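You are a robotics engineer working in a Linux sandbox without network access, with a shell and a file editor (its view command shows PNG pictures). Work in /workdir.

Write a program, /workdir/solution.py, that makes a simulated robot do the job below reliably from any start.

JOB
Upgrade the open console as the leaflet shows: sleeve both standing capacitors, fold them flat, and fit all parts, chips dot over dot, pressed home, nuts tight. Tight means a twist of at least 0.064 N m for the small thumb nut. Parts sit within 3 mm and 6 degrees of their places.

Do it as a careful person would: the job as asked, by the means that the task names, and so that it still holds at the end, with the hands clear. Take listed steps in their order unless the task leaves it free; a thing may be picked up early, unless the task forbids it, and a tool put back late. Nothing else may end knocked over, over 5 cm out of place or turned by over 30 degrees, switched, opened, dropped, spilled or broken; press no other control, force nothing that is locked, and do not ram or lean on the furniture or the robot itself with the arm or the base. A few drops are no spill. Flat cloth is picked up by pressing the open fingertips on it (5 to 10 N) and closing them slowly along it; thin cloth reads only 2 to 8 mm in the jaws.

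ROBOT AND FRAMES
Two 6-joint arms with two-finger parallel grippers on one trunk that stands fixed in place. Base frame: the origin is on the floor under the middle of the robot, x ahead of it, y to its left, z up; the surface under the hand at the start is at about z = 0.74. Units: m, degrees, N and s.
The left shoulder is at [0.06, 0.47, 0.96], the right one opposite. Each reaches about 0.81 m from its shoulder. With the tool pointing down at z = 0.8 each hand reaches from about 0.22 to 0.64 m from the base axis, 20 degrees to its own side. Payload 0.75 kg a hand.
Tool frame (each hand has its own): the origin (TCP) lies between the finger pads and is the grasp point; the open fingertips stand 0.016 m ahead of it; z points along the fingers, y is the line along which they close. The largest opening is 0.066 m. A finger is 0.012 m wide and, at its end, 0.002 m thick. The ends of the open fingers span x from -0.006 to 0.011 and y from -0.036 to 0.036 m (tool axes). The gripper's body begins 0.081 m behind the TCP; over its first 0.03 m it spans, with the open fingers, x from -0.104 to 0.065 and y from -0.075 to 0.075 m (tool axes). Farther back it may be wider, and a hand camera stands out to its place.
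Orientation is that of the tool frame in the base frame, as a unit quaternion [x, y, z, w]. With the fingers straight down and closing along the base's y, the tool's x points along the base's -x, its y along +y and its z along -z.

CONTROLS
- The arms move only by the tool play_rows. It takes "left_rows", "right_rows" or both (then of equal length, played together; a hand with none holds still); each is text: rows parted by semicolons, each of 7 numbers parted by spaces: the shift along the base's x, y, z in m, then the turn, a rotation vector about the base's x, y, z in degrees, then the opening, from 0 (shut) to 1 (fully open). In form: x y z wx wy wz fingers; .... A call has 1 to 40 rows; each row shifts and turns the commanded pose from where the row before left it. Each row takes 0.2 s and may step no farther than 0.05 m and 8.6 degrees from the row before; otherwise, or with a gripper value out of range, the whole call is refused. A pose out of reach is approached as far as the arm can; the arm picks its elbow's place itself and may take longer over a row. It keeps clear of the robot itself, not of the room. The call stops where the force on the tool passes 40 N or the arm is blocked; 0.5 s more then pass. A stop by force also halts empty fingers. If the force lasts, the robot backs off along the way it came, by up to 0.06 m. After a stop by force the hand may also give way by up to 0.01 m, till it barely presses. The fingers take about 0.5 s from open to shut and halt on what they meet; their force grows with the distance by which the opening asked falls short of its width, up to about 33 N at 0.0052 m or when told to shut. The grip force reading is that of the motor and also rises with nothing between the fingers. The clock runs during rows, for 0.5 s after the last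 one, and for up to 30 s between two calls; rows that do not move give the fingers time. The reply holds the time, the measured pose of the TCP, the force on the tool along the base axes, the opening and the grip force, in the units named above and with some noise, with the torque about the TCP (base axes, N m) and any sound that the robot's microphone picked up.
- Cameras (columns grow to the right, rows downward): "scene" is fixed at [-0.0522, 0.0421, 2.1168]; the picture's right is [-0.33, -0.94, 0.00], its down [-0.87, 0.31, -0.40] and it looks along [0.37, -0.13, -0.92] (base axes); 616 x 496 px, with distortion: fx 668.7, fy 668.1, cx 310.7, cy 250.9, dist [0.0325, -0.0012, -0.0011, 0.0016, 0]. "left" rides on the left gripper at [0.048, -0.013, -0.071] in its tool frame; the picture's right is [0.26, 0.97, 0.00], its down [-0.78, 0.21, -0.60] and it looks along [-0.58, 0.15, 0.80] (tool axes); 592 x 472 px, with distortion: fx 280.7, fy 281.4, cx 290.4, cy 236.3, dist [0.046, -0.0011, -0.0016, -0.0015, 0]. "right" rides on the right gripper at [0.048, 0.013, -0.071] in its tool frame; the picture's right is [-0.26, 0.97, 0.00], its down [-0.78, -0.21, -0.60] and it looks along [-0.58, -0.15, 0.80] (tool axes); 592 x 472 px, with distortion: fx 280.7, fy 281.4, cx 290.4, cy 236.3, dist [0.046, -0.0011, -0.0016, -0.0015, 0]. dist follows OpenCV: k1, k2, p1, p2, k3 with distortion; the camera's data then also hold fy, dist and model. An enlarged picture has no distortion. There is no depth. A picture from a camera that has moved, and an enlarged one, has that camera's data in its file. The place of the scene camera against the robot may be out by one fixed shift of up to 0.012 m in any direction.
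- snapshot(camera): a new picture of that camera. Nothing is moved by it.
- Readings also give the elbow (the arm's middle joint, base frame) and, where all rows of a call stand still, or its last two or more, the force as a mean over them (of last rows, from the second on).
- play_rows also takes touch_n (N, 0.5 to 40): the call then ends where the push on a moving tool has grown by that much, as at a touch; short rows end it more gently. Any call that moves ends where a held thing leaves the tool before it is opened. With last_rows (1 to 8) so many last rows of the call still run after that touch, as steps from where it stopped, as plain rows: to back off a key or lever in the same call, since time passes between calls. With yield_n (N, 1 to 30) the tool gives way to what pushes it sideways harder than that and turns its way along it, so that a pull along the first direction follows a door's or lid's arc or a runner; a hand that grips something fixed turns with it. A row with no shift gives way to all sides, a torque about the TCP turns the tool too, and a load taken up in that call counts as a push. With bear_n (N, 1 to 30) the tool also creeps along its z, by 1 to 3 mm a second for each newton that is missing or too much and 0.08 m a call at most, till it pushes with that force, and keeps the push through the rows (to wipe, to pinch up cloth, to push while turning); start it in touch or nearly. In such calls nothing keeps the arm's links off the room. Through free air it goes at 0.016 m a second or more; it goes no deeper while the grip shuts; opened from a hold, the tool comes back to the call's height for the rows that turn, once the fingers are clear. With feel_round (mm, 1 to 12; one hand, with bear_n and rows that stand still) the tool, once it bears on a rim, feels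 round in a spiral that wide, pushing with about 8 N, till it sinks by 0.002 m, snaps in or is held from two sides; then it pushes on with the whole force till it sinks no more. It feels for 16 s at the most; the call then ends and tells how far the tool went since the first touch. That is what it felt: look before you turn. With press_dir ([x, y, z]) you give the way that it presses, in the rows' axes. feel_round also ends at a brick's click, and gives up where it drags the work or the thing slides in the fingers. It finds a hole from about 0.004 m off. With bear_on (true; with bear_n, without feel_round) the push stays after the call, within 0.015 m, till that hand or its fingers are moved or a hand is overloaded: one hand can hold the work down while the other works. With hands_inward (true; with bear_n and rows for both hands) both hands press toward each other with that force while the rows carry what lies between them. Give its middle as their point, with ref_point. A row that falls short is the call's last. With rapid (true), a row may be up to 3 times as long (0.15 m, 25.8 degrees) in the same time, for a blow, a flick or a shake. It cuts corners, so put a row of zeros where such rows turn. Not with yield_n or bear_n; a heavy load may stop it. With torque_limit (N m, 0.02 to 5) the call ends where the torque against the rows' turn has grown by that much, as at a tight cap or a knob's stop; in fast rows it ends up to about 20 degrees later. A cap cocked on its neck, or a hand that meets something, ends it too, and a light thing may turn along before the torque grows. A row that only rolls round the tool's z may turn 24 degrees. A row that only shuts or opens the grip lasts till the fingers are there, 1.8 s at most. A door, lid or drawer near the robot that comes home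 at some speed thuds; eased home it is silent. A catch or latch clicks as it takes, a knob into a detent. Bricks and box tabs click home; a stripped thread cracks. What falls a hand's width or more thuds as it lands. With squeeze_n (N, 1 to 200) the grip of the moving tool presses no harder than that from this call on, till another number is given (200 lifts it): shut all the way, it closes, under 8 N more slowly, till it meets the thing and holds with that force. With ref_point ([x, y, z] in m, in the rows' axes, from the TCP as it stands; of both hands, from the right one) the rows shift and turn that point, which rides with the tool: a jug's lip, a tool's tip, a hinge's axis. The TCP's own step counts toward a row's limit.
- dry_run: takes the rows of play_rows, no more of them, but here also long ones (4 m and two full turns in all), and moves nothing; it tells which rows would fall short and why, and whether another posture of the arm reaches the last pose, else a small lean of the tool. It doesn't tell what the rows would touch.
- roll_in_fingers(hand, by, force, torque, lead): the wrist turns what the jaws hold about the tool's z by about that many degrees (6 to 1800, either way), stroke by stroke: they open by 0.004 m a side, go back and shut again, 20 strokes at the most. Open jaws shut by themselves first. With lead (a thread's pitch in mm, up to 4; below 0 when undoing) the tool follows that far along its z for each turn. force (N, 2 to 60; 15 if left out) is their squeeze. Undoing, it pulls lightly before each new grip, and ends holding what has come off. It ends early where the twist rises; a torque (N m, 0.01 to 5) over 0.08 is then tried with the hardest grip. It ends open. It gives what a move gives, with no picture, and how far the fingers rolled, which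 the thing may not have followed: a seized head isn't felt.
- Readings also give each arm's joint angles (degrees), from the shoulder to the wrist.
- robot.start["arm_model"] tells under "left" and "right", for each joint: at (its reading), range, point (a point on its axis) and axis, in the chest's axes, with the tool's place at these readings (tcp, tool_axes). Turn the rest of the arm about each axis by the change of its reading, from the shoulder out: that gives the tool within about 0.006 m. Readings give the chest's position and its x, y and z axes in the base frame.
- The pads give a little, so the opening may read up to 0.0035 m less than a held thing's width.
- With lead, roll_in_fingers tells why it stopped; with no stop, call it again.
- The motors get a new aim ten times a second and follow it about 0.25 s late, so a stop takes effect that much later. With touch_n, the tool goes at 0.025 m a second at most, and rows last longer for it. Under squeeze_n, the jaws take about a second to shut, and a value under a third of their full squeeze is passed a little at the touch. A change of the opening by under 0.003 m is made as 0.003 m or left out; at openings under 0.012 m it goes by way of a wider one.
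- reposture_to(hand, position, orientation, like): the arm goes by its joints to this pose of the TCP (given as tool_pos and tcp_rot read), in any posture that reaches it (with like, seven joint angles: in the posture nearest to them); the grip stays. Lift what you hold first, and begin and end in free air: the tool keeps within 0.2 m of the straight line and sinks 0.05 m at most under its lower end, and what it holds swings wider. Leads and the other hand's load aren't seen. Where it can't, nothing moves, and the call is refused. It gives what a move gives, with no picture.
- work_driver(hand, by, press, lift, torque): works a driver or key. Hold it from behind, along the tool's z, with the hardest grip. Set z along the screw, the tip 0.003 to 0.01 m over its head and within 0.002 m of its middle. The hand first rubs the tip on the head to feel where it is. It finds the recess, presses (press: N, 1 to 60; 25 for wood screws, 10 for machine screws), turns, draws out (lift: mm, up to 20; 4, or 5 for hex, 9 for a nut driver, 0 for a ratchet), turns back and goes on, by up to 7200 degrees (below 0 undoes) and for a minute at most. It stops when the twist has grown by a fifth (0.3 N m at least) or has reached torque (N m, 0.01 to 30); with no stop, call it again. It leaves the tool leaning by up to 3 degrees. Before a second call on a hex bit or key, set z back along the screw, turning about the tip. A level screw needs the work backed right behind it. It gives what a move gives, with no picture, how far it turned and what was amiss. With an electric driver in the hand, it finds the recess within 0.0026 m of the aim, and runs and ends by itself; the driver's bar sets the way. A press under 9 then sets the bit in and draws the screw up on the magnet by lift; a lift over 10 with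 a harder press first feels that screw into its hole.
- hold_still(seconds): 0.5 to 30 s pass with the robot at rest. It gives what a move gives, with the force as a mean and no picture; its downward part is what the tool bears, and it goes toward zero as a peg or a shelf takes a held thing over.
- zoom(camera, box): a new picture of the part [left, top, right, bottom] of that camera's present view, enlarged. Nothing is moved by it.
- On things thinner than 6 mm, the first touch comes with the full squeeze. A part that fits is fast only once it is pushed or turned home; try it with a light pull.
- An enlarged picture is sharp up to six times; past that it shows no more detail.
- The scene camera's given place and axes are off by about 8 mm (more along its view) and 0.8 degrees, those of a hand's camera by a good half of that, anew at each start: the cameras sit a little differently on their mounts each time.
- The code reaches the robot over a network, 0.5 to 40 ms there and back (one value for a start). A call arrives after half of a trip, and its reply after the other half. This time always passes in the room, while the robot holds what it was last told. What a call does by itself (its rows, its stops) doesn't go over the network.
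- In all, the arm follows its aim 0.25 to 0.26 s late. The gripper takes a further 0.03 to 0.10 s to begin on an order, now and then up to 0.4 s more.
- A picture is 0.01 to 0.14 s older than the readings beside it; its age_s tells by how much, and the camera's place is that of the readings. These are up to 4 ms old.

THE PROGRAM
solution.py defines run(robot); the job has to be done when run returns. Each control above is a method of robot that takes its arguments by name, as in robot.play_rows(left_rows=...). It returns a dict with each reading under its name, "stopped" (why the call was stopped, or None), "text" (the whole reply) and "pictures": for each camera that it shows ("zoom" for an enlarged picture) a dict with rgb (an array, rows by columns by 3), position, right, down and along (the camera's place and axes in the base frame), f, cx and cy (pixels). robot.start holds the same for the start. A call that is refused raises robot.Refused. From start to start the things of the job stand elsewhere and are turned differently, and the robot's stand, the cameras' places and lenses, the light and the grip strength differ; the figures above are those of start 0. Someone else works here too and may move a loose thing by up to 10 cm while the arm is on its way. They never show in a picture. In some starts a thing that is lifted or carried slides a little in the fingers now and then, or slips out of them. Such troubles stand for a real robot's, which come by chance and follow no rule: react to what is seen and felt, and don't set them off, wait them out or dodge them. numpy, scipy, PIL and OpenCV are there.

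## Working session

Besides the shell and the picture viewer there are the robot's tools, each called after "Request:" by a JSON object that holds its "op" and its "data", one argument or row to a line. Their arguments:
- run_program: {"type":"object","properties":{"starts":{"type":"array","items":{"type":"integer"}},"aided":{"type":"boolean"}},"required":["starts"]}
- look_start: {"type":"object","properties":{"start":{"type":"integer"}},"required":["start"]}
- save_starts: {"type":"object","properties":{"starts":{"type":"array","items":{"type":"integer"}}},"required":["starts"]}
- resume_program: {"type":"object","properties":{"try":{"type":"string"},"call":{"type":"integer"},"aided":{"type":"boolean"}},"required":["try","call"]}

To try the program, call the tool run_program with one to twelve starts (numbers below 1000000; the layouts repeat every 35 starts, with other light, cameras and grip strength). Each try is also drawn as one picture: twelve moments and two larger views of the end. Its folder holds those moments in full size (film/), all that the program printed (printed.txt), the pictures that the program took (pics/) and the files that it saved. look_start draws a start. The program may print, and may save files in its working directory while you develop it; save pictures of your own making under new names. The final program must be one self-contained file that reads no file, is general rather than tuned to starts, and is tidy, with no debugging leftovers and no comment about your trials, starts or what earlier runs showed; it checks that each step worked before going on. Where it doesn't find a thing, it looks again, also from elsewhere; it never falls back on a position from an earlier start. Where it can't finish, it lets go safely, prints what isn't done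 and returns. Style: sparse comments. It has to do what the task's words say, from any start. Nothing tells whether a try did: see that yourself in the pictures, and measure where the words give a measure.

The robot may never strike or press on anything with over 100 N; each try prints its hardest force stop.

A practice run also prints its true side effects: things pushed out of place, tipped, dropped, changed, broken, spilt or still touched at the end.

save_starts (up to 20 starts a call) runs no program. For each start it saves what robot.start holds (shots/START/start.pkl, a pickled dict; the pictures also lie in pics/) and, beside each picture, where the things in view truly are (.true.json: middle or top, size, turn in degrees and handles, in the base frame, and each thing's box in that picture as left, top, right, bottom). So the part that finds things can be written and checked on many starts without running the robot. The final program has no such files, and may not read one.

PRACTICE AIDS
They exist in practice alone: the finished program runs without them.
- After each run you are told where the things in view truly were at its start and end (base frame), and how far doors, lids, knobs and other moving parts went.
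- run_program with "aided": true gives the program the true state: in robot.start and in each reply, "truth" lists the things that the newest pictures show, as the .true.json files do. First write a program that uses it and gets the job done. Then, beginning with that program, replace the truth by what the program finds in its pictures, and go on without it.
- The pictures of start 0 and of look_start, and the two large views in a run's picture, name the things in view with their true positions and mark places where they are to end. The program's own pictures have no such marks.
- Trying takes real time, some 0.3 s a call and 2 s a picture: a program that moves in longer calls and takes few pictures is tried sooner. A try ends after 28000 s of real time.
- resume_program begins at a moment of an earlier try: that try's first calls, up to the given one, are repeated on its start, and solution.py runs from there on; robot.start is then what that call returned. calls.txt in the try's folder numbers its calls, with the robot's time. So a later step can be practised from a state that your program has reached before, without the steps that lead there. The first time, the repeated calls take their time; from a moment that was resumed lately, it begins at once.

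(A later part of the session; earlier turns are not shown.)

```bash
cd /workdir; cat src/c_hand.py src/c_models.py
```

```text
from b_shape import *


# ---------------------------------------------------------------- the fingers as their own camera sees them
# Points of the finger on the tool's +y side, with y counted from half the opening.

TIP = 16.0
BLADE = np.array([[8.3, 0, 16], [-1.5, 0, 15.8], [8.3, 1.8, 16], [-1.5, 1.8, 15.8], [18.3, 23.8, -34], [18.3, 5, -34],
                  [-30.1, 7.9, -63], [-30.1, 30, -63]])
KNUCKLE = np.array([[18, 4.5, -34], [18, 24, -34], [23.5, 5.5, -40], [23.5, 30, -40], [28.5, 6.5, -48],
                    [28.5, 36, -48], [30.5, 7, -56], [30.5, 40, -56], [28.5, 8, -71], [28.5, 40, -71],
                    [-30.1, 7.9, -63], [-30.1, 40, -63]])


def both_fingers(points, gap):
    return [(points + [0, gap / 2, 0]) * [1, side, 1] for side in (-1, 1)]


class FingerOutline:
    def __init__(self, gap):
        lines = ((BLADE[1], np.array([-16.7, 4.16, -26]), -EX, 50), (BLADE[0], BLADE[1], EZ, 10),
                 (BLADE[2], BLADE[4], unit(EX + EY + EZ), 50))
        rows = np.concatenate([np.c_[a + np.linspace(0.05, 0.9, n)[:, None] * (b - a),
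                                     np.tile(np.r_[unit(b - a), out], (n, 1))] for a, b, out, n in lines])
        rows[:, 1] += gap / 2
        self.rows = np.r_[rows, rows * np.tile([1, -1, 1], 3)]

    def edges(self, eye, keep=None):
        rows = self.rows if keep is None else self.rows[keep(self.rows[:, :3])]
        ones = np.ones(len(rows))
        return rows[:, :3], rows[:, 3:6], rows[:, 6:], -ones, ones, 30 * ones, np.arange(len(rows))


def block_fingers(view, mount, gap):
    for points in both_fingers(BLADE, gap) + both_fingers(KNUCKLE, gap):
        c = apply(inv(mount), points)
        c[:, 2] = np.maximum(c[:, 2], 4)
        cv2.fillConvexPoly(view.blocked, cv2.convexHull(view.pixel(c).astype(np.int32)), 1)
    view.blocked = cv2.dilate(view.blocked, np.ones((3, 3), np.uint8), iterations=int(2 + view.f / 350))
from c_hand import *


# ---------------------------------------------------------------- the console
# Console frame: origin under its middle, x along it towards the A/V socket, y towards the cartridge slot.

PCB, SOCKET_TOP = 20.0, 24.4
CAPACITORS, CAP_PIVOT, CAP_TOP = ((-84, 2), (-52, 2)), 28.0, 52.0
STUDS, STUD_TOP = ((-20, -4), (70, -4)), 38.8
CAPACITOR = rod(0, 0, 6, (39.5 - CAP_PIVOT, CAP_TOP - CAP_PIVOT), weight=0.5)
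LEAD = rod(0, 0, 2, (0, 60 - CAP_PIVOT))


def socket(x, y, pins, length, foot, top):
    rings = [rod(x + (i - (pins - 1) / 2) * 2.54, y + s * 7.62, 1.9, top, 1, 'gold', weight=0.6)
             for i in range(pins) for s in (-1, 1)]
    return [box(span(x, length), span(y, 20), (foot, top - 0.1), -1, 'black', corner=0.5),
            box(span(x, length - 8), span(y, 8), (top, top), 1, 'green'),
            rod(x - length / 2 + 2, y, 2.7, top, 1, 'white')] + rings


def outline(xs, ys, width=0.9):
    return ([box(span(x, width), ys, (PCB, PCB), 1, weight=0.5) for x in xs]
            + [box(xs, span(y, width), (PCB, PCB), 1, weight=0.5) for y in ys])


def console_pieces():
    pieces = [box(261, 171.5, (2, 17.5), -1, corner=8, weight=0.3),
              box(249, 158.5, (PCB, PCB), 1, corner=4, weight=0.4)]
    for x, y, pins, length in ((-84, -56, 12, 33), (-30, -56, 12, 33), (28, -56, 14, 38), (25, -4, 20, 53)):
        pieces += socket(x, y, pins, length, PCB, SOCKET_TOP)
    pieces += [box(span(88, 52.7), span(-57.3, 14), (22.6, 24.3), -1, weight=0.5),
               box(span(104, 14), span(40, 48), (PCB, 27.1), 1, corner=0.5),
               box(span(104, 5.4), span(40, 36.4), (27.1, 27.1), -1),
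               box(span(24, 55.6), span(56, 8.7), (PCB, 34.8), -1, corner=0.5),
               box(span(-102, 26.6), span(42, 50.6), (PCB, 41.7), 0, corner=1, weight=0.6),
               box(span(-102, 25.4), span(42, 49.5), (41.8, 41.8), -1, corner=1, weight=0.6),
               box(span(-52, 14.2), span(58, 8.2), (22.6, 22.6), 1),
               box(span(-52, 9.9), span(58, 4.2), (22.8, 32.7), -1),
               box(span(-52, 10), span(59.6, 1), (32.7, 38.5), 0, weight=0.3),
               rod(76, 64, 9.7, (PCB, 33.2), -1), rod(-110, -8, 6.5, (PCB, 41.2)),
               box(span(-111, 11), span(-28.7, 3.8), (PCB, 32.5), corner=2, weight=0.3)]
    pieces += [rod(x, y, 3.5, (PCB, STUD_TOP), weight=0.4) for x, y in STUDS]
    pieces += [rod(x, y, 4.5, (22.3, 26.7), -1) for x, y in ((-76.1, 68.2), (-28.1, 70.2), (69.9, 36.2))]
    pieces += [box(span(24 + (i - 7.5) * 3, 1.55), span(56 + s * 1.8, 2), (34.9, 34.9), 1, weight=0.6)
               for i in range(16) for s in (-1, 1)]
    pieces += [box(span(x, 6), span(-72.1, 2.3), (21.8, 21.8), 1, corner=0.8) for x in (-106, -57, -2, 54)]
    pieces += [box(span(x, w), span(y, h), (21.9, 21.9), 1, weight=0.6) for x, y, w, h in (
        (-52.3, 25.9, 37, 5.8), (28.3, 29.9, 42.8, 5.8), (104.1, -11.3, 5.9, 23.6),
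        (-84, -17.3, 5.8, 23.6), (-52, -17.3, 5.8, 23.6))]
    pieces += outline((-29.8, 80), (-25.25, 17)) + outline((-90.4, -77.6), (-35.3, 5))
    pieces += outline((-58.2, -45.6), (-35.3, 5))
    pieces += [box(span(x, w), 150, (PCB, PCB), 1, weight=0.5) for x, w in ((-122.6, 2.9), (123, 3.6))]
    pieces += [box(238, span(y, 2.9), (PCB, PCB), 1, weight=0.5) for y in (-77.6, 77.6)]
    return pieces


# ---------------------------------------------------------------- the tray
# Tray frame: origin on its floor, in the middle.

TABLE, FLOOR = 740.0, 745.0
PADS = ((-25, 280, 20, 36), (-25, 200, 20, 36), (-95, 300, 20, 40), (35, -205, 20, 56), (-35, -235, 20, 60),
        (60, -305, 52, 18), (65, 295, 49, 25))
PEGS = ((-95, 230), (-95, 185))


TRAY_FLOOR, TRAY_LABEL = box(296, 716, (0, 0), 0, 'blue'), box(span(-137, 14), 67, (0, 0))
TABLE_TOP, MAT = box((-198, 215), 1040, (-5, -5), 0, 'beige'), box((-178.5, 218), 437, (-5, -5), -1, 'slate')
MAT_LINES = [box(span(-172.3, 1), 420, (-5, -5))] + [box((-168, 160), span(y, 1), (-5, -5)) for y in (-212.3, 212.3)]
LEAFLET = box((163, 300), (-280, 280), (-5, 10))


def tray_pieces():
    return ([box(span(s * 147.5, 4.6), 716, (-5, 6), -1, 'rim') for s in (-1, 1)]
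            + [box(296, span(s * 357.5, 4.6), (-5, 6), -1, 'rim') for s in (-1, 1)]
            + [box(span(x, a), span(y, b), (0, 8), 1, 'pink', weight=2) for x, y, a, b in PADS]
            + [rod(x, y, 5.4, (0, 9), -1, 'rim') for x, y in PEGS])


# ---------------------------------------------------------------- the parts
# Each part's frame lies at the middle of its foot, with the console's axes once it is fitted.

PAD_POINTS = np.array([[x, 0, z] for x in np.arange(-0.8, 8, 1.4) for z in np.arange(15.5, 9, -1.0)])
TIP_MIDDLE = np.array([3.4, 0, TIP])
DEPTHS = np.array([-2.4, -1.6, -0.8, 0, 0.8, 1.6, 2.4, 3.2, 4.2, 5.5, 7.5, 10])


class Grip:
    """Two opposite sides by which a part can be held: the axis across them and the box that they bound."""

    def __init__(self, axis, sides, cost=0.0, fits=True, slide=(0,), tip=TIP_MIDDLE):
        self.axis, self.lo, self.hi, self.cost, self.fits = axis, sides.lo, sides.hi, cost, fits
        self.slide, self.tip, self.width = slide, np.array(tip), (sides.hi - sides.lo)[axis]

    def holds(self):
        """For each way of coming in, tool poses in the part's frame and how poorly each holds."""
        across, middle, size = np.eye(3)[self.axis], (self.lo + self.hi) / 2, self.hi - self.lo
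        others = [i for i in range(3) if i != self.axis]
        longer = np.eye(3)[max(others, key=lambda i: size[i])]
        for flip in (1, -1):
            for a in np.arange(48) * 7.5 * DEG:
                ahead = rot(across, a) @ np.eye(3)[others[1]]
                R = np.c_[np.cross(flip * across, ahead), flip * across, ahead]
                to_edge = np.min(size / 2 / (np.abs(ahead) + 1e-9))
                tips = np.array([middle + s * longer + (d - to_edge) * ahead for s in self.slide for d in DEPTHS])
                pads = (PAD_POINTS - self.tip) @ R.T + tips[:, None] - middle
                area = 1.4 * np.clip(np.min((size / 2 - np.abs(pads))[..., others], -1) + 0.5, 0, 1).sum(1)
                poor = np.where(area > 4, 5 / (area + 1e-3), np.inf) + 0.02 * np.abs(np.repeat(self.slide, len(DEPTHS)))
                yield [pose(R, t - R @ self.tip) for t in tips], poor - 0.005 * np.tile(DEPTHS, len(self.slide))


class Kind:
    """What a part looks like, how it can be held, how it rests, and how else it may be propped up."""

    def __init__(self, name, pieces, hull, grips, rests, turns=1, two_ended=False, squeeze=15, props=()):
        self.name, self.shape, self.hull, self.grips, self.squeeze = name, Shape(pieces, 1.0), hull, grips, squeeze
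        self.round = turns > 2
        self.outer = np.concatenate([p.points for p in hull])
        self.middle = (self.outer.min(0) + self.outer.max(0)) / 2
        self.radius = norm(self.outer - self.middle).max()
        self.skin = np.concatenate([p.skin() for p in hull])
        self.lies = [pose(R, -R @ self.middle * [1, 1, 0] - EZ * np.min(self.outer @ R[2])) for R in (*rests, *props)]
        self.rests = self.lies[:len(rests)]
        ends = [np.eye(4)] + [pose(rot(EY, np.pi), 2 * self.middle * EZ)] * two_ended
        self.likes = np.array([E @ pose(rot(EZ, 2 * np.pi * k / turns)) for E in ends for k in range(turns)])
        self._holds = None

    def holds(self):
        """Tool poses by way and place, their costs, and each way's grip."""
        if self._holds is None:
            count = len(DEPTHS) * max(len(g.slide) for g in self.grips)
            G, cost, grips = zip(*[(np.resize(G, (count, 4, 4)), np.resize(poor, count) + g.cost, g)
                                   for g in self.grips for G, poor in g.holds()])
            self._holds = np.array(G), np.array(cost), grips
        return self._holds


UPRIGHT, UPSIDE_DOWN = np.eye(3), rot(EX, np.pi)
ON_SIDES, ON_ENDS = ([rot(axis, s * np.pi / 2) for s in (1, -1)] for axis in (EX, EY))


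def chip(name, pins, paint):
    length = pins * 2.54 + 1.6
    places = [((i - (pins - 1) / 2) * 2.54, s) for i in range(pins) for s in (-1, 1)]
    pieces = [box(length, 14, (4.6, 8), 0 if paint == 'orange' else -1, 'black'),
              box(length - 1, 13, (8.01, 8.01), 0, paint, weight=0),
              box(span(2, 21), 9, (8.02, 8.02), 0, 'print' if paint == 'black' else paint, weight=0),
              rod(3.5 - length / 2, 0, 4.5, 8.1, 1, 'white', weight=1.5)]
    pieces += [box(length - 2, span(s * 7.4, 0.8), (6.3, 6.3), 0, 'print', weight=0) for s in (-1, 1)]
    pieces += [box(span(x, 1.45), span(s * 7.4, 0.7), (4.5, 6.3), weight=0.25) for x, s in places]
    pieces += [box(span(x, 0.5), span(s * 7.62, 0.25), (0, 4.5), weight=0.08) for x, s in places]
    grips = [Grip(1, box(length, 15.6, (2.5, 8)), slide=(0, -length / 4, length / 4)),
             Grip(0, box(length, 14, (4.6, 8)), 0.1), Grip(2, box(length, 14, (0, 8)), 2, False)]
    return Kind(name, pieces, [box(length, 15.6, (0, 8))], grips, [UPRIGHT, *ON_SIDES, UPSIDE_DOWN])


def card():
    board = box(108, 40, (10.4, 12), 0, 'purple', corner=3)
    pieces = [board, rod(-45, 0, 4.65, 12.05), rod(45, 0, 4.65, 12.05),
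              box(span(-28, 11.7), span(15.45, 6.9), (12, 15.3), 1, 'yellow')]
    pieces += [box(span(x, 7.85), span(13.85, 7.2), (12, 13.3), -1, weight=0.5) for x in (-8.05, 5.95, 19.85)]
    pieces += socket(0, 0, 20, 53, 12, 16.4) + [box(52, 18, (4.4, 10.4), -1, weight=0.2)]
    hull = [board, box(53, 20, (0, 16.4)), box(span(-28, 11.7), span(15.45, 6.9), (12, 15.3))]
    grips = [Grip(1, box(100, 40, (7, 12)), slide=(0, -14, 14)), Grip(1, box(53, 20, (12, 16.4)), 1.0)]
    return Kind('upgrade card', pieces, hull, grips, [UPRIGHT, UPSIDE_DOWN])


def jack():
    body, tongue = box(15.8, 54, (5, 27), -1, 'black', corner=0.5), box(4.5, 36, (0, 5), -1, 'black', weight=0.5)
    pieces, barrels = [body, tongue], []
    for y, paint in ((-17.15, 'yellow'), (0, 'white'), (17.15, 'red')):
        barrels.append(rod(y, 17, 8.15, (9.8, 17.8), 0, 'any', axis=0, weight=0.6))
        pieces += [rod(0, y, 8.9, 27.1, 1, paint), rod(y, 17, 12, (8, 9.8), 1, paint, axis=0, weight=0.6)]
    return Kind('jack block', pieces + barrels, [body, tongue] + barrels, [Grip(1, body)],
                [rot(EY, 39 * DEG), rot(EY, -np.pi / 2), UPSIDE_DOWN], props=[UPRIGHT, rot(EY, 105 * DEG)])


def heat_sink():
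    pieces = [box(25.2, 9, (0, 25), -1, 'black'), box(10.65, 5, (25.1, 25.1), -1, weight=0.6)]
    pieces += [box(span((i - 2.5) * 5, 1.05), span(y, 3.5), (0, 25), -1, 'black', weight=0.5 if i % 5 == 0 else 0.15)
               for i in range(6) for y in (-6.25, 6.25)]
    body = box(26, 16, (0, 25))
    return Kind('heat sink', pieces, [body], [Grip(0, body), Grip(1, body, 0.2), Grip(2, body, 1, False)],
                [UPRIGHT, ON_SIDES[0], ON_ENDS[0], UPSIDE_DOWN], 2)


def lid():
    body = box(29.3, 53, (0.2, 10), 0, 'grey')
    pieces = [body] + [rod(0, y, 4.2, 10.05, -1, 'hole') for y in (-14, 14)]
    return Kind('modulator lid', pieces, [box(30.5, 54.5, (0, 10))], [Grip(0, body, slide=(0, -10, 10)), Grip(1, body, 0.2)],
                [UPRIGHT, ON_SIDES[0], ON_ENDS[0], UPSIDE_DOWN], 2)


def guide():
    body = box(72, 22, (0, 26), 0, 'grey', corner=2)
    pieces = [body] + [box(66.9, 16.9, (z, z), -1, 'any', corner=1, facing=way) for z, way in ((26.05, 1), (-0.05, -1))]
    return Kind('cartridge guide', pieces, [body], [Grip(1, body, slide=(0, -16, 16)), Grip(2, body, 1, False)],
                [UPRIGHT, ON_SIDES[0], UPSIDE_DOWN], 2)


def tube(name, diameter, bore, length, tone, paint, collar=0.0, slide=(0,), tip=TIP_MIDDLE, **more):
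    body = rod(0, 0, diameter, (collar, length), tone, paint)
    solids = [body] + [rod(0, 0, 9.4, (0, collar), tone, paint)] * (collar > 0)
    holes = [rod(0, 0, bore, length + 0.05, -1, 'hole'), rod(0, 0, bore, -0.05, -1, 'hole', facing=-1)]
    grips = [Grip(1, box(4, diameter, (collar, length)), slide=slide, tip=tip),
             Grip(2, box(0.8 * diameter, 0.8 * diameter, (0, length)), 1, False, (0, -3, 3))]
    rests = [UPRIGHT] * (length < 2 * diameter) + [ON_ENDS[0]] + [UPSIDE_DOWN] * (collar > 0)
    return Kind(name, solids + holes, solids, grips, rests, 24, collar == 0, **more)


MEMORY, BOOT, GRAPHICS = chip('memory chip', 12, 'black'), chip('boot chip', 14, 'orange'), chip('graphics chip', 20, 'black')
CARD, JACK, SINK, LID, GUIDE = card(), jack(), heat_sink(), lid(), guide()
SLEEVE = tube('sleeve', 8.5, 6.9, 26, 0, 'black', slide=(0, -6, 6), squeeze=5)
SPACER = tube('spacer', 11, 4.6, 11.4, 0, 'white')
NUT = tube('thumb nut', 13, 4.3, 13, 0, 'gold', 3.8, tip=(0, 0, TIP))
KINDS = (SLEEVE, BOOT, MEMORY, SPACER, CARD, NUT, GRAPHICS, LID, SINK, JACK, GUIDE)

STEPS = ([(SLEEVE, (*at, CAP_PIVOT + 2)) for at in CAPACITORS]
         + [(BOOT, (28, -56, 21)), (MEMORY, (-30, -56, 21)), (MEMORY, (-84, -56, 21))]
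         + [(SPACER, (*at, 20.6)) for at in STUDS] + [(CARD, (25, -4, 21.3))] + [(NUT, (*at, 33.4)) for at in STUDS]
         + [(GRAPHICS, (25, -4, 34.3)), (LID, (-102, 42, 33.5)), (SINK, (-52, 58, 22.6)),
            (JACK, (104, 40, 20.9)), (GUIDE, (24, 56, PCB))])
```

```bash
cd /workdir; cat src/d_arm.py src/e_room.py
```

```text
from c_models import *


# ---------------------------------------------------------------- kinematics
# Joint vector: heading, shoulder, elbow, forearm roll, wrist pitch, hand roll.

def spin(axis, a):
    R = np.zeros(np.shape(a) + (3, 3))
    j, k = (axis + 1) % 3, (axis + 2) % 3
    R[..., axis, axis] = 1
    R[..., j, j] = R[..., k, k] = np.cos(a)
    R[..., k, j], R[..., j, k] = np.sin(a), -np.sin(a)
    return R


class Chain:
    """The arm as its motors read it."""

    def __init__(self, start, side):
        model = start['arm_model'][side]
        at = np.array(model['point']) * 1000
        self.shoulder = at[1] + np.array(start['chest position']) * 1000
        self.upper, self.fore = norm(at[3] - at[1]), norm(at[5] - at[3])
        self.hand = norm(np.array(model['tcp']) * 1000 - at[5])
        self.sign = np.sign(model['axis'][0][2])
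        outward = rot(EZ, self.sign * model['at'][0] * DEG) @ EX
        self.lean = np.arctan2((at[3] - at[1]) @ outward, (at[3] - at[1])[2]) - model['at'][1] * DEG

    def frames(self, q):
        """Tool pose, and each joint's axis and a point on it."""
        heading = spin(2, q[0])
        elbow = self.shoulder + heading @ spin(1, q[1] + self.lean)[:, 2] * self.upper
        fore = heading @ spin(1, q[1] + q[2])
        wrist = elbow + fore[:, 2] * self.fore
        rolled = fore @ spin(2, q[3])
        R = rolled @ spin(1, q[4]) @ spin(2, q[5])
        axes = np.array([EZ, heading[:, 1], heading[:, 1], fore[:, 2], rolled[:, 1], R[:, 2]])
        points = np.array([self.shoulder, self.shoulder, elbow, wrist, wrist, wrist])
        return pose(R, wrist + R[:, 2] * self.hand), axes, points

    def tool(self, q):
        return self.frames(q)[0]

    def jacobian(self, q):
        M, axes, points = self.frames(q)
        return np.r_[np.cross(axes, M[:3, 3] - points).T, axes.T]

    def joints(self, M):
        """Joint angles for one tool pose or many; NaN where it is too far."""
        w = M[..., :3, 3] - self.hand * M[..., :3, 2] - self.shoulder
        r, d = norm(w[..., :2]), norm(w)
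        c = (self.upper ** 2 + d * d - self.fore ** 2) / (2 * self.upper * d)
        a = np.arctan2(r, w[..., 2]) - np.arccos(np.where(np.abs(c) < 1, c, np.nan))
        b = np.arctan2(r - self.upper * np.sin(a), w[..., 2] - self.upper * np.cos(a))
        heading = np.arctan2(w[..., 1], w[..., 0])
        W = np.swapaxes(spin(2, heading) @ spin(1, b), -1, -2) @ M[..., :3, :3]
        return np.stack([heading, a - self.lean, b - a + self.lean, np.arctan2(W[..., 1, 2], W[..., 0, 2]),
                         np.arccos(np.clip(W[..., 2, 2], -1, 1)), np.arctan2(W[..., 2, 1], -W[..., 2, 0])], -1)

    def lead(self, q, slack):
        """The command that holds the joints at q, each at a share (-1 to 1) of its friction."""
        M, axes, points = self.frames(q)
        upper, fore, hand = np.diff([*points[1:4], M[:3, 3]], axis=0) @ [np.cos(q[0]), np.sin(q[0]), 0] / 300
        wrist = 0.28 * axes[3:5] @ np.cross(EZ, M[:3, 2])
        sag = np.array([0, -upper - 0.68 * fore - 0.36 * hand, -0.4 * fore - 0.1 * hand, *wrist, 0]) * DEG
        return q + sag + slack * (FRICTION + np.abs(sag) * [0, 0.46, 0.1, 0, 0, 0])

    def read(self, reply, side):
        """Joint angles that agree best with all the readings of a reply."""
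        angles = np.array(reply[side + '_joint angles'])[[0, 1, 3, 4, 5, 6]] * DEG
        q = angles * [self.sign, 1, 1, self.sign, 1, self.sign]
        M, axes, points = self.frames(q)
        R = Rotation.from_quat(reply[side + '_tcp_rot']).as_matrix()
        elbow = np.cross(axes, points[2] - points).T * (np.arange(6) < 2)
        J = np.r_[self.jacobian(q), elbow, np.eye(6)]
        miss = np.r_[np.array(reply[side + '_tool_pos']) * 1000 - M[:3, 3], rotvec(R @ M[:3, :3].T),
                     np.array(reply[side + '_elbow']) * 1000 - points[2], np.zeros(6)]
        w = 1 / np.repeat([0.08, 0.06 * DEG, 0.1, 0.05 * DEG], [3, 3, 3, 6])
        return q + np.linalg.lstsq(J * w[:, None], miss * w, rcond=None)[0]


LOWEST = np.array([-100, -60, 34, -115, 14, -165]) * DEG
HIGHEST = np.array([100, 66, 150, 115, 118, 165]) * DEG
FRICTION = np.array([0.1, 0.47, 0.27, 0.06, 0.1, 0.09]) * DEG
GIVE = np.array([0.4, 0.21, 0.18, 0.9, 0.9, 2.0]) * DEG / 1000
JAWS = 66.0


class Trouble(Exception):
    """A step that did not go as planned."""


class Arm:
    """One arm: moves it in spite of friction, and learns from pictures where it truly is."""

    def __init__(self, robot, side):
        self.robot, self.side = robot, side
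        self.chain = Chain(robot.start, side)
        self.offsets, self.base, self.sightings, self.heard = np.zeros(6), np.eye(4), [], []
        self.note(robot.start)
        self.mount = inv(self.chain.tool(self.q)) @ camera_pose(robot.start['pictures'][side])
        self.opening, self.adrift = JAWS, True
        self.lose_aim()

    def note(self, reply):
        self.reply, self.q = reply, self.chain.read(reply, self.side)
        self.gap = reply[self.side + '_finger_gap'] * 1000
        self.force, self.torque = np.array(reply[self.side + '_force']), np.array(reply[self.side + '_ft_torque'])
        self.heard += re.findall(r'^heard: (.*)', reply['text'], re.M)

    def lose_aim(self):
        self.aim, self.goal = self.chain.tool(self.q), self.q.copy()
        self.trim, self.slack = np.zeros(6), np.zeros(6)

    def tool_at(self, q):
        return self.base @ self.chain.tool(q + self.offsets)

    @property
    def tool(self):
        return self.tool_at(self.q)

    def solve(self, M):
        return self.chain.joints(inv(self.base) @ M) - self.offsets

    def reaches(self, q, spare=0.0):
        return np.all((q > LOWEST + spare) & (q < HIGHEST - spare), -1)

    def repose(self, q):
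        """Goes to a pose in free air in a way that makes the commanded pose known."""
        M = self.chain.tool(q)
        like = np.insert(q * [self.chain.sign, 1, 1, self.chain.sign, 1, self.chain.sign], 2, 0) / DEG
        self.note(self.robot.reposture_to(hand=self.side, position=list(M[:3, 3] / 1000), like=list(like),
                                          orientation=list(Rotation.from_matrix(M[:3, :3]).as_quat())))
        self.lose_aim()
        if not self.reply['stopped']:
            self.aim, self.adrift = M, False

    def send(self, aims, pace=1.0, rest=0, **options):
        """Plays rows through the commanded poses; pace is the share of the longest allowed row."""
        rows = []
        for M in aims:
            move, turn = M[:3, 3] - self.aim[:3, 3], rotvec(M[:3, :3] @ self.aim[:3, :3].T) / DEG
            n = int(max(norm(move) / 49, norm(turn) / 8.5) / pace) + 1
            rows += [np.r_[move / 1000, turn] / n] * n
            self.aim = M
        rows += [np.zeros(6)] * rest
        for first in range(0, len(rows), 40):
            text = ';'.join(' '.join(f'{v:.6f}' for v in (*row, min(self.opening / JAWS, 1))) for row in rows[first:first + 40])
            self.note(self.robot.play_rows(**{self.side + '_rows': text}, **options))
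            self.adrift |= 'out of reach' in self.reply['text']
            if self.reply['stopped'] or 'out of reach' in self.reply['text']:
                self.lose_aim()
                raise Trouble(self.reply['stopped'] or 'out of reach')

    def through(self, qs, pace=1.0, rest=1, learn=1.0):
        """Moves through joint poses, leading each joint by its friction; learn is the weight on a miss in height."""
        aims, far = [], np.max(np.abs(qs[-1] - self.goal)) > 6 * DEG
        self.trim *= np.clip(1.2 - np.max(np.abs(qs[-1] - self.goal)) / (20 * DEG), 0, 1)
        for q in qs:
            way = np.clip((q - self.goal) / (0.12 * DEG), -1, 1)
            self.slack = self.slack + np.abs(way) * (np.sign(way) - self.slack)
            self.goal = q
            aims.append(self.command())
        self.send(aims, pace, rest)
        if learn is not None:
            self.correct(0.8 if far else 0.55, learn)

    def tip_jacobian(self):
        J = self.chain.jacobian(self.q)
        J[:3] += np.cross(J[3:].T, TIP * self.chain.tool(self.q)[:3, 2]).T
        return J

    def correct(self, gain, height=1.0, rest=1.0):
        """Trims the command against what the fingertips miss of their goal, mostly with the wrist."""
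        J = self.tip_jacobian()
        miss = np.clip(J @ (self.goal - self.q), -5, 5) * [rest, rest, height, rest, rest, rest]
        ready = (np.array([0.12, 0.3, 0.1, 0.5, 0.5, 0.5]) * DEG) ** 2
        tolerance = np.diag(np.array([0.25, 0.25, 1.2, 0.4 * DEG, 0.4 * DEG, 0.3 * DEG]) ** 2)
        self.trim = np.clip(self.trim + gain * ready * (J.T @ np.linalg.solve(J * ready @ J.T + tolerance, miss)),
                            -2 * DEG, 2 * DEG)

    def command(self, extra=0.0):
        return self.chain.tool(self.chain.lead(self.goal, self.slack) + self.trim + extra)

    def sway(self, radius):
        """Circles the fingertips twice, by the joints that have little friction."""
        turns = np.linspace(0, 4 * np.pi, 21)[1:]
        offsets = np.array([np.cos(turns), np.sin(turns)]) * radius * np.sin(turns / 4)
        J, ready = self.tip_jacobian()[:2], np.array([0.15, 0, 0, 1, 1, 0])
        self.send([self.command(step) for step in ready * (np.linalg.solve(J * ready @ J.T, offsets).T @ J)], rest=1)

    def relax(self):
        """Takes off any push without moving."""
        self.goal, self.slack, self.trim = self.q.copy(), np.zeros(6), np.zeros(6)
        self.send([self.command()], rest=1)

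    def line(self, M, step=12.0, **how):
        """Moves the tool along a straight line."""
        here = self.tool_at(self.goal)
        far, turn = apart(here, M)
        n = int(max(far / step, turn / (6 * DEG))) + 1
        qs = self.solve(np.array([blend(here, M, (k + 1) / n) for k in range(n)]))
        if not np.all(self.reaches(qs, -3.5 * DEG)):
            raise Trouble('out of reach')
        self.through(qs, **how)

    def roll(self, q, to, pace=2.7, rest=1, **options):
        """Holds the arm at q and rolls the hand, which shakes the friction off the other joints."""
        turn = to - self.goal[5]
        n = int(abs(turn) / (8.5 * pace * DEG)) + 1
        self.goal, self.slack = np.r_[q[:5], self.goal[5]], np.zeros(6)
        aims = [self.command() @ pose(rot(EZ, turn * k / n)) for k in range(n + 1)]
        self.goal[5] = to
        self.send(aims, pace + 0.01, rest, **options)

    def grip(self, opening, squeeze=None):
        self.opening = float(np.clip(opening, 0, JAWS))
        self.send([], rest=2, **({'squeeze_n': squeeze} if squeeze else {}))

    def push(self, forces, rest=2):
        """Pushes with the fingertips at their goal, by each of the forces in turn."""
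        M, axes, points = self.chain.frames(self.goal)
        levers = np.cross(axes, apply(M, TIP_MIDDLE) - points) @ self.base[:3, :3].T
        torques = np.reshape(forces, (-1, 3)) @ levers.T
        self.slack = np.where(np.abs(torques[-1]) > 300, np.sign(torques[-1]), self.slack)
        self.send([self.command(GIVE * torque) for torque in torques], 0.25, rest)

    def look(self, box=(0, 0, 592, 472), settle=True):
        if settle:
            self.note(self.robot.hold_still(seconds=0.5))
        picture = self.robot.zoom(camera=self.side, box=[int(round(v)) for v in box])['pictures']['zoom']
        view = View(picture, self.tool @ self.mount)
        block_fingers(view, self.mount, self.gap)
        spy.keep(view, self)  #dev
        return view

    def look_at(self, point, size, settle=True):
        """An enlarged picture that is about size wide at the point."""
        lens = self.robot.start['pictures'][self.side]
        height, width = lens['rgb'].shape[:2]
        c = apply(inv(self.tool @ self.mount), point)
        u = c[:2] / max(c[2], 1) * lens['f'] + [lens['cx'], lens['cy']]
        share = np.clip(size * lens['f'] / max(c[2], 1) / height, 1 / 6, 1)
        extent = share * np.array([width, height])
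        corner = np.clip(u - extent / 2, 0, [width, height] - extent)
        return self.look(np.r_[corner, corner + extent], settle)

    def find_mount(self):
        """Measures where the camera sits on the hand from the outline of the fingers."""
        shots = []
        for opening in (22, JAWS):
            self.grip(opening)
            view = self.look(settle=False)
            view.blocked[:] = 0
            view.camera = self.mount
            shots.append((FingerOutline(self.gap), view))
        steps = np.stack(np.meshgrid(*[np.arange(-24, 24.1, 1.5)] * 3), -1).reshape(-1, 3)
        score = -0.001 * norm(steps)
        for outline, view in shots:
            matcher = Matcher(view, 5)
            P, along, out, tone = (v[::3] for v in outline.edges(None)[:4])
            n = project_edges(view, inv(self.mount), P, along, out)[2]
            for point, way in zip(P, n):
                score += matcher.support(view.project(point + steps), way, -1) / len(P)
        best = None
        for k in np.argsort(-score)[[0, 5, 20]]:
            M = shift(steps[k])
            for reach in (12, 6):
                prior, scores = stiffness(6, 0.5), []
                for outline, view in shots:
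                    fit = fit_edges(outline, view, M, reach, prior, M if scores else shift(steps[k]))
                    M, prior = fit.pose, prior + fit.info
                    scores.append(fit.score)
            if best is None or sum(scores) > best[0]:
                best = sum(scores), M
        spy.log('mount', best[0], (inv(best[1]) @ self.mount)[:3, 3])  #dev
        if best[0] > 1.2:
            self.mount = inv(best[1]) @ self.mount
        return best[0] > 1.2

    def learn(self, tool, info):
        """Takes in a true tool pose, with its information in the tool's axes, for the present readings."""
        self.sightings.append((self.q, tool, info))
        prior = np.r_[np.array([1.2, 0.7, 0.9, 3, 2, 3]) * DEG, 60, 60, 1.5, np.array([0.15, 0.15, 10]) * DEG] ** -2
        about = shift(450, 0, 750)
        x = np.r_[self.offsets, untwist(inv(about) @ self.base @ about)]
        for _ in range(4):
            A, b = np.diag(prior), -prior * x
            for q, true, weight in self.sightings:
                M = self.tool_at(q)
                back = np.kron(np.eye(2), M[:3, :3].T)
                moved = np.eye(6)
                moved[:3, 3:] = np.cross(np.eye(3), M[:3, 3] - about[:3, 3]).T
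                turned = np.kron(np.eye(2), self.base[:3, :3]) @ self.chain.jacobian(q + self.offsets)
                J, miss = back @ np.c_[turned, moved], untwist(inv(M) @ true)
                weight = weight / (1 + (miss @ weight @ miss / 40 if len(self.sightings) > 3 else 0))
                A, b = A + J.T @ weight @ J, b + J.T @ weight @ miss
            x = x + np.linalg.solve(A, b)
            self.offsets, self.base = x[:6], about @ twist(x[6:]) @ inv(about)


def camera_pose(picture):
    u, _, v = np.linalg.svd(np.array([picture['right'], picture['down'], picture['along']]).T)
    return pose(u @ v, np.array(picture['position']) * 1000)


def carried(info, X):
    """The information on a pose M, restated for the pose M X."""
    A = np.kron(np.eye(2), X[:3, :3])
    A[:3, 3:] = np.cross(X[:3, 3], X[:3, :3].T).T
    return A.T @ info @ A
from d_arm import *


# ---------------------------------------------------------------- room for the hand

def finger_points(levels, step):
    rings = []
    for z in levels:
        d = TIP - z
        lo, hi = (-2 - 0.364 * d, 0.09 * d, z), (8.8 + 0.2 * d + 0.5 * max(d - 50, 0), min(2 + 0.44 * d, 32), z)
        P = lattice(lo, hi, step)
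        rings.append(P[np.any((P <= lo)[:, :2] | (P >= hi)[:, :2], 1)])
    return np.concatenate(rings)


FINGER_END = finger_points((16, 13, 9, 5, 0, -5, -10, -16), 3.2)
FINGER_ROOT = finger_points((-24, -34, -44, -56, -70), 11)
HAND_BODY = np.concatenate([lattice((-38, -75, -111), (38, 75, -79), 16), lattice((-106, -24, -140), (-45, 24, -93), 16),
                            lattice((38, -28, -95), (62, 28, -66), 16), lattice((-42, -42, -240), (42, 42, -130), 45)])


class Terrain:
    """Heights over the table, on a grid of one millimetre."""

    ORIGIN, SIZE = np.array([100, -760]), (850, 1460)

    def __init__(self, level):
        self.fine = np.full(self.SIZE, level, np.float32) if np.isscalar(level) else level.copy()
        self._wide = None

    def raise_to(self, points, height):
        hull = cv2.convexHull(np.round((points[:, :2] - self.ORIGIN)[:, ::-1]).astype(np.int32))
        (x0, y0), (x1, y1) = np.maximum(hull.min((0, 1)), 0), np.maximum(hull.max((0, 1)) + 1, 0)
        patch = self.fine[y0:y1, x0:x1]
        if patch.size:
            np.maximum(patch, cv2.fillConvexPoly(np.zeros_like(patch), hull - [x0, y0], float(height)), out=patch)
        self._wide = None

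    def add(self, pieces, M):
        for p in pieces:
            if not p.flat:
                P = apply(M, p.points)
                self.raise_to(P, P[:, 2].max())

    def height(self, P, wide=False):
        if wide and self._wide is None:
            self._wide = cv2.dilate(self.fine, np.ones((17, 17), np.uint8))
        i = np.clip((P[..., 0] - self.ORIGIN[0] + 0.5).astype(int), 0, self.SIZE[0] - 1)
        j = np.clip((P[..., 1] - self.ORIGIN[1] + 0.5).astype(int), 0, self.SIZE[1] - 1)
        return (self._wide if wide else self.fine)[i, j]

    def over(self, tools, points, wide):
        """How high above the terrain the lowest of the points stands, for each tool pose."""
        lowest, points = np.zeros(len(tools)), np.c_[points, np.ones(len(points))].astype(np.float32)
        for k in range(0, len(tools), 200):
            P = points @ np.swapaxes(tools[k:k + 200, :3], 1, 2).astype(np.float32)
            lowest[k:k + 200] = np.min(P[..., 2] - self.height(P, wide), 1)
        return lowest

    def body_room(self, tools, gap):
        return self.over(tools, np.concatenate([HAND_BODY] + both_fingers(FINGER_ROOT, gap)), True)

    def tip_room(self, tools, gap, wide=False):
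        return self.over(tools, np.concatenate(both_fingers(FINGER_END[::3 if wide else 1], gap)), wide)

    def room(self, tools, gap, load=None):
        room = np.minimum(self.body_room(tools, gap), self.tip_room(tools, gap, True))
        return room if load is None else np.minimum(room, self.over(tools, load, True))


def poses(R, p):
    M = np.zeros((len(R), 4, 4))
    M[:, :3, :3], M[:, :3, 3], M[:, 3, 3] = R, p, 1
    return M


def hand_turns(leans, headings=12, rolls=18):
    """Orientations of a hand that points down, or leans by one of the given angles."""
    out = [rot([np.cos(a), np.sin(a), 0], lean * DEG) @ spin(2, np.arange(rolls) * 2 * np.pi / rolls) @ rot(EY, np.pi)
           for lean in leans for a in np.arange(headings if lean else 1) * 2 * np.pi / headings]
    return np.concatenate(out)


def effort(q, since):
    return np.max(np.abs(q - since) * [1.5, 1.5, 1, 1, 1, 1], -1)


def travel(arm, q, terrain, load=None):
    """Moves by the joints to q, over everything in between."""
    up, home = np.array([0, -1, 0, 0, 1, 0]), np.array([0, -8, 100, 0, 85, 0]) * DEG

    def leg(a, b, step):
        return np.linspace(a, b, int(np.max(np.abs(b - a)) / (step * DEG)) + 2)[1:]

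    def room(qs):
        return terrain.room(np.array([arm.tool_at(x) for x in qs]), max(arm.gap, arm.opening), load)

    def rows(a, b):
        tools = [arm.chain.tool(x) for x in [a, *leg(a, b, 3)]]
        steps = np.array([apart(A, B) for A, B in zip(tools, tools[1:])]) / [46, 8 * DEG]
        return np.linspace(a, b, int(steps.max() * len(steps)) + 2)[1:]

    if arm.adrift and room([arm.q])[0] > 60:
        arm.repose(arm.q)
    ends = room([arm.goal, q])
    short = effort(q, arm.goal) < 12 * DEG
    needs = min(ends[0] - 2, 10), min(ends.min() - 2, 12) if short else 24, min(ends[1] - 2, 10)
    best = np.inf, None
    for draw_in, lift in itertools.product((0, 0.3, 0.7), np.array([0, 2.5, 5, 8, 12, 17, 24]) * DEG):
        a, b = (np.clip(x + lift * up, np.minimum(LOWEST, x), np.maximum(HIGHEST, x)) for x in (arm.goal, q))
        c, d = (x + draw_in * (home - x) * [0, 1, 1, 0, 1, 0] for x in (a, b))
        stops = arm.goal, a, c, d, b, q
        legs = [(x, y, needs[k]) for x, y, k in zip(stops, stops[1:], (0, 1, 1, 1, 2)) if np.any(x != y)]
        lack = sum(np.clip(need - room(leg(x, y, 2)), 0, 40).sum() for x, y, need in legs)
        if lack < best[0]:
            best = lack, legs
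        if lack == 0:
            break
    spy.log('tight travel', best[0], ends) if best[0] else None  #dev
    if best[0] > 400:
        raise Trouble('no free way for the arm')
    ways = [rows(x, y) for x, y, _ in best[1]]
    arm.through([x for way in ways for x in (*way, way[-1])] or [q])


def viewpoints(arm, point, distance, terrain, load=None, pixel=(0.0, -0.42)):
    """Joint poses that show the point clear of the fingers, and how far from straight down each looks."""
    R = hand_turns((0, 10, 20, 30, 42))
    ray = arm.mount[:3, :3] @ unit(np.r_[pixel, 1])
    tools = poses(R, point - R @ (arm.mount[:3, 3] + distance * ray))
    q = arm.solve(tools)
    good = np.flatnonzero(arm.reaches(q, 2 * DEG) & (np.abs(q[:, 3]) < 70 * DEG))
    good = good[terrain.room(tools[good], JAWS, load) > 14] if len(good) else good
    return q[good], R[good] @ ray
```

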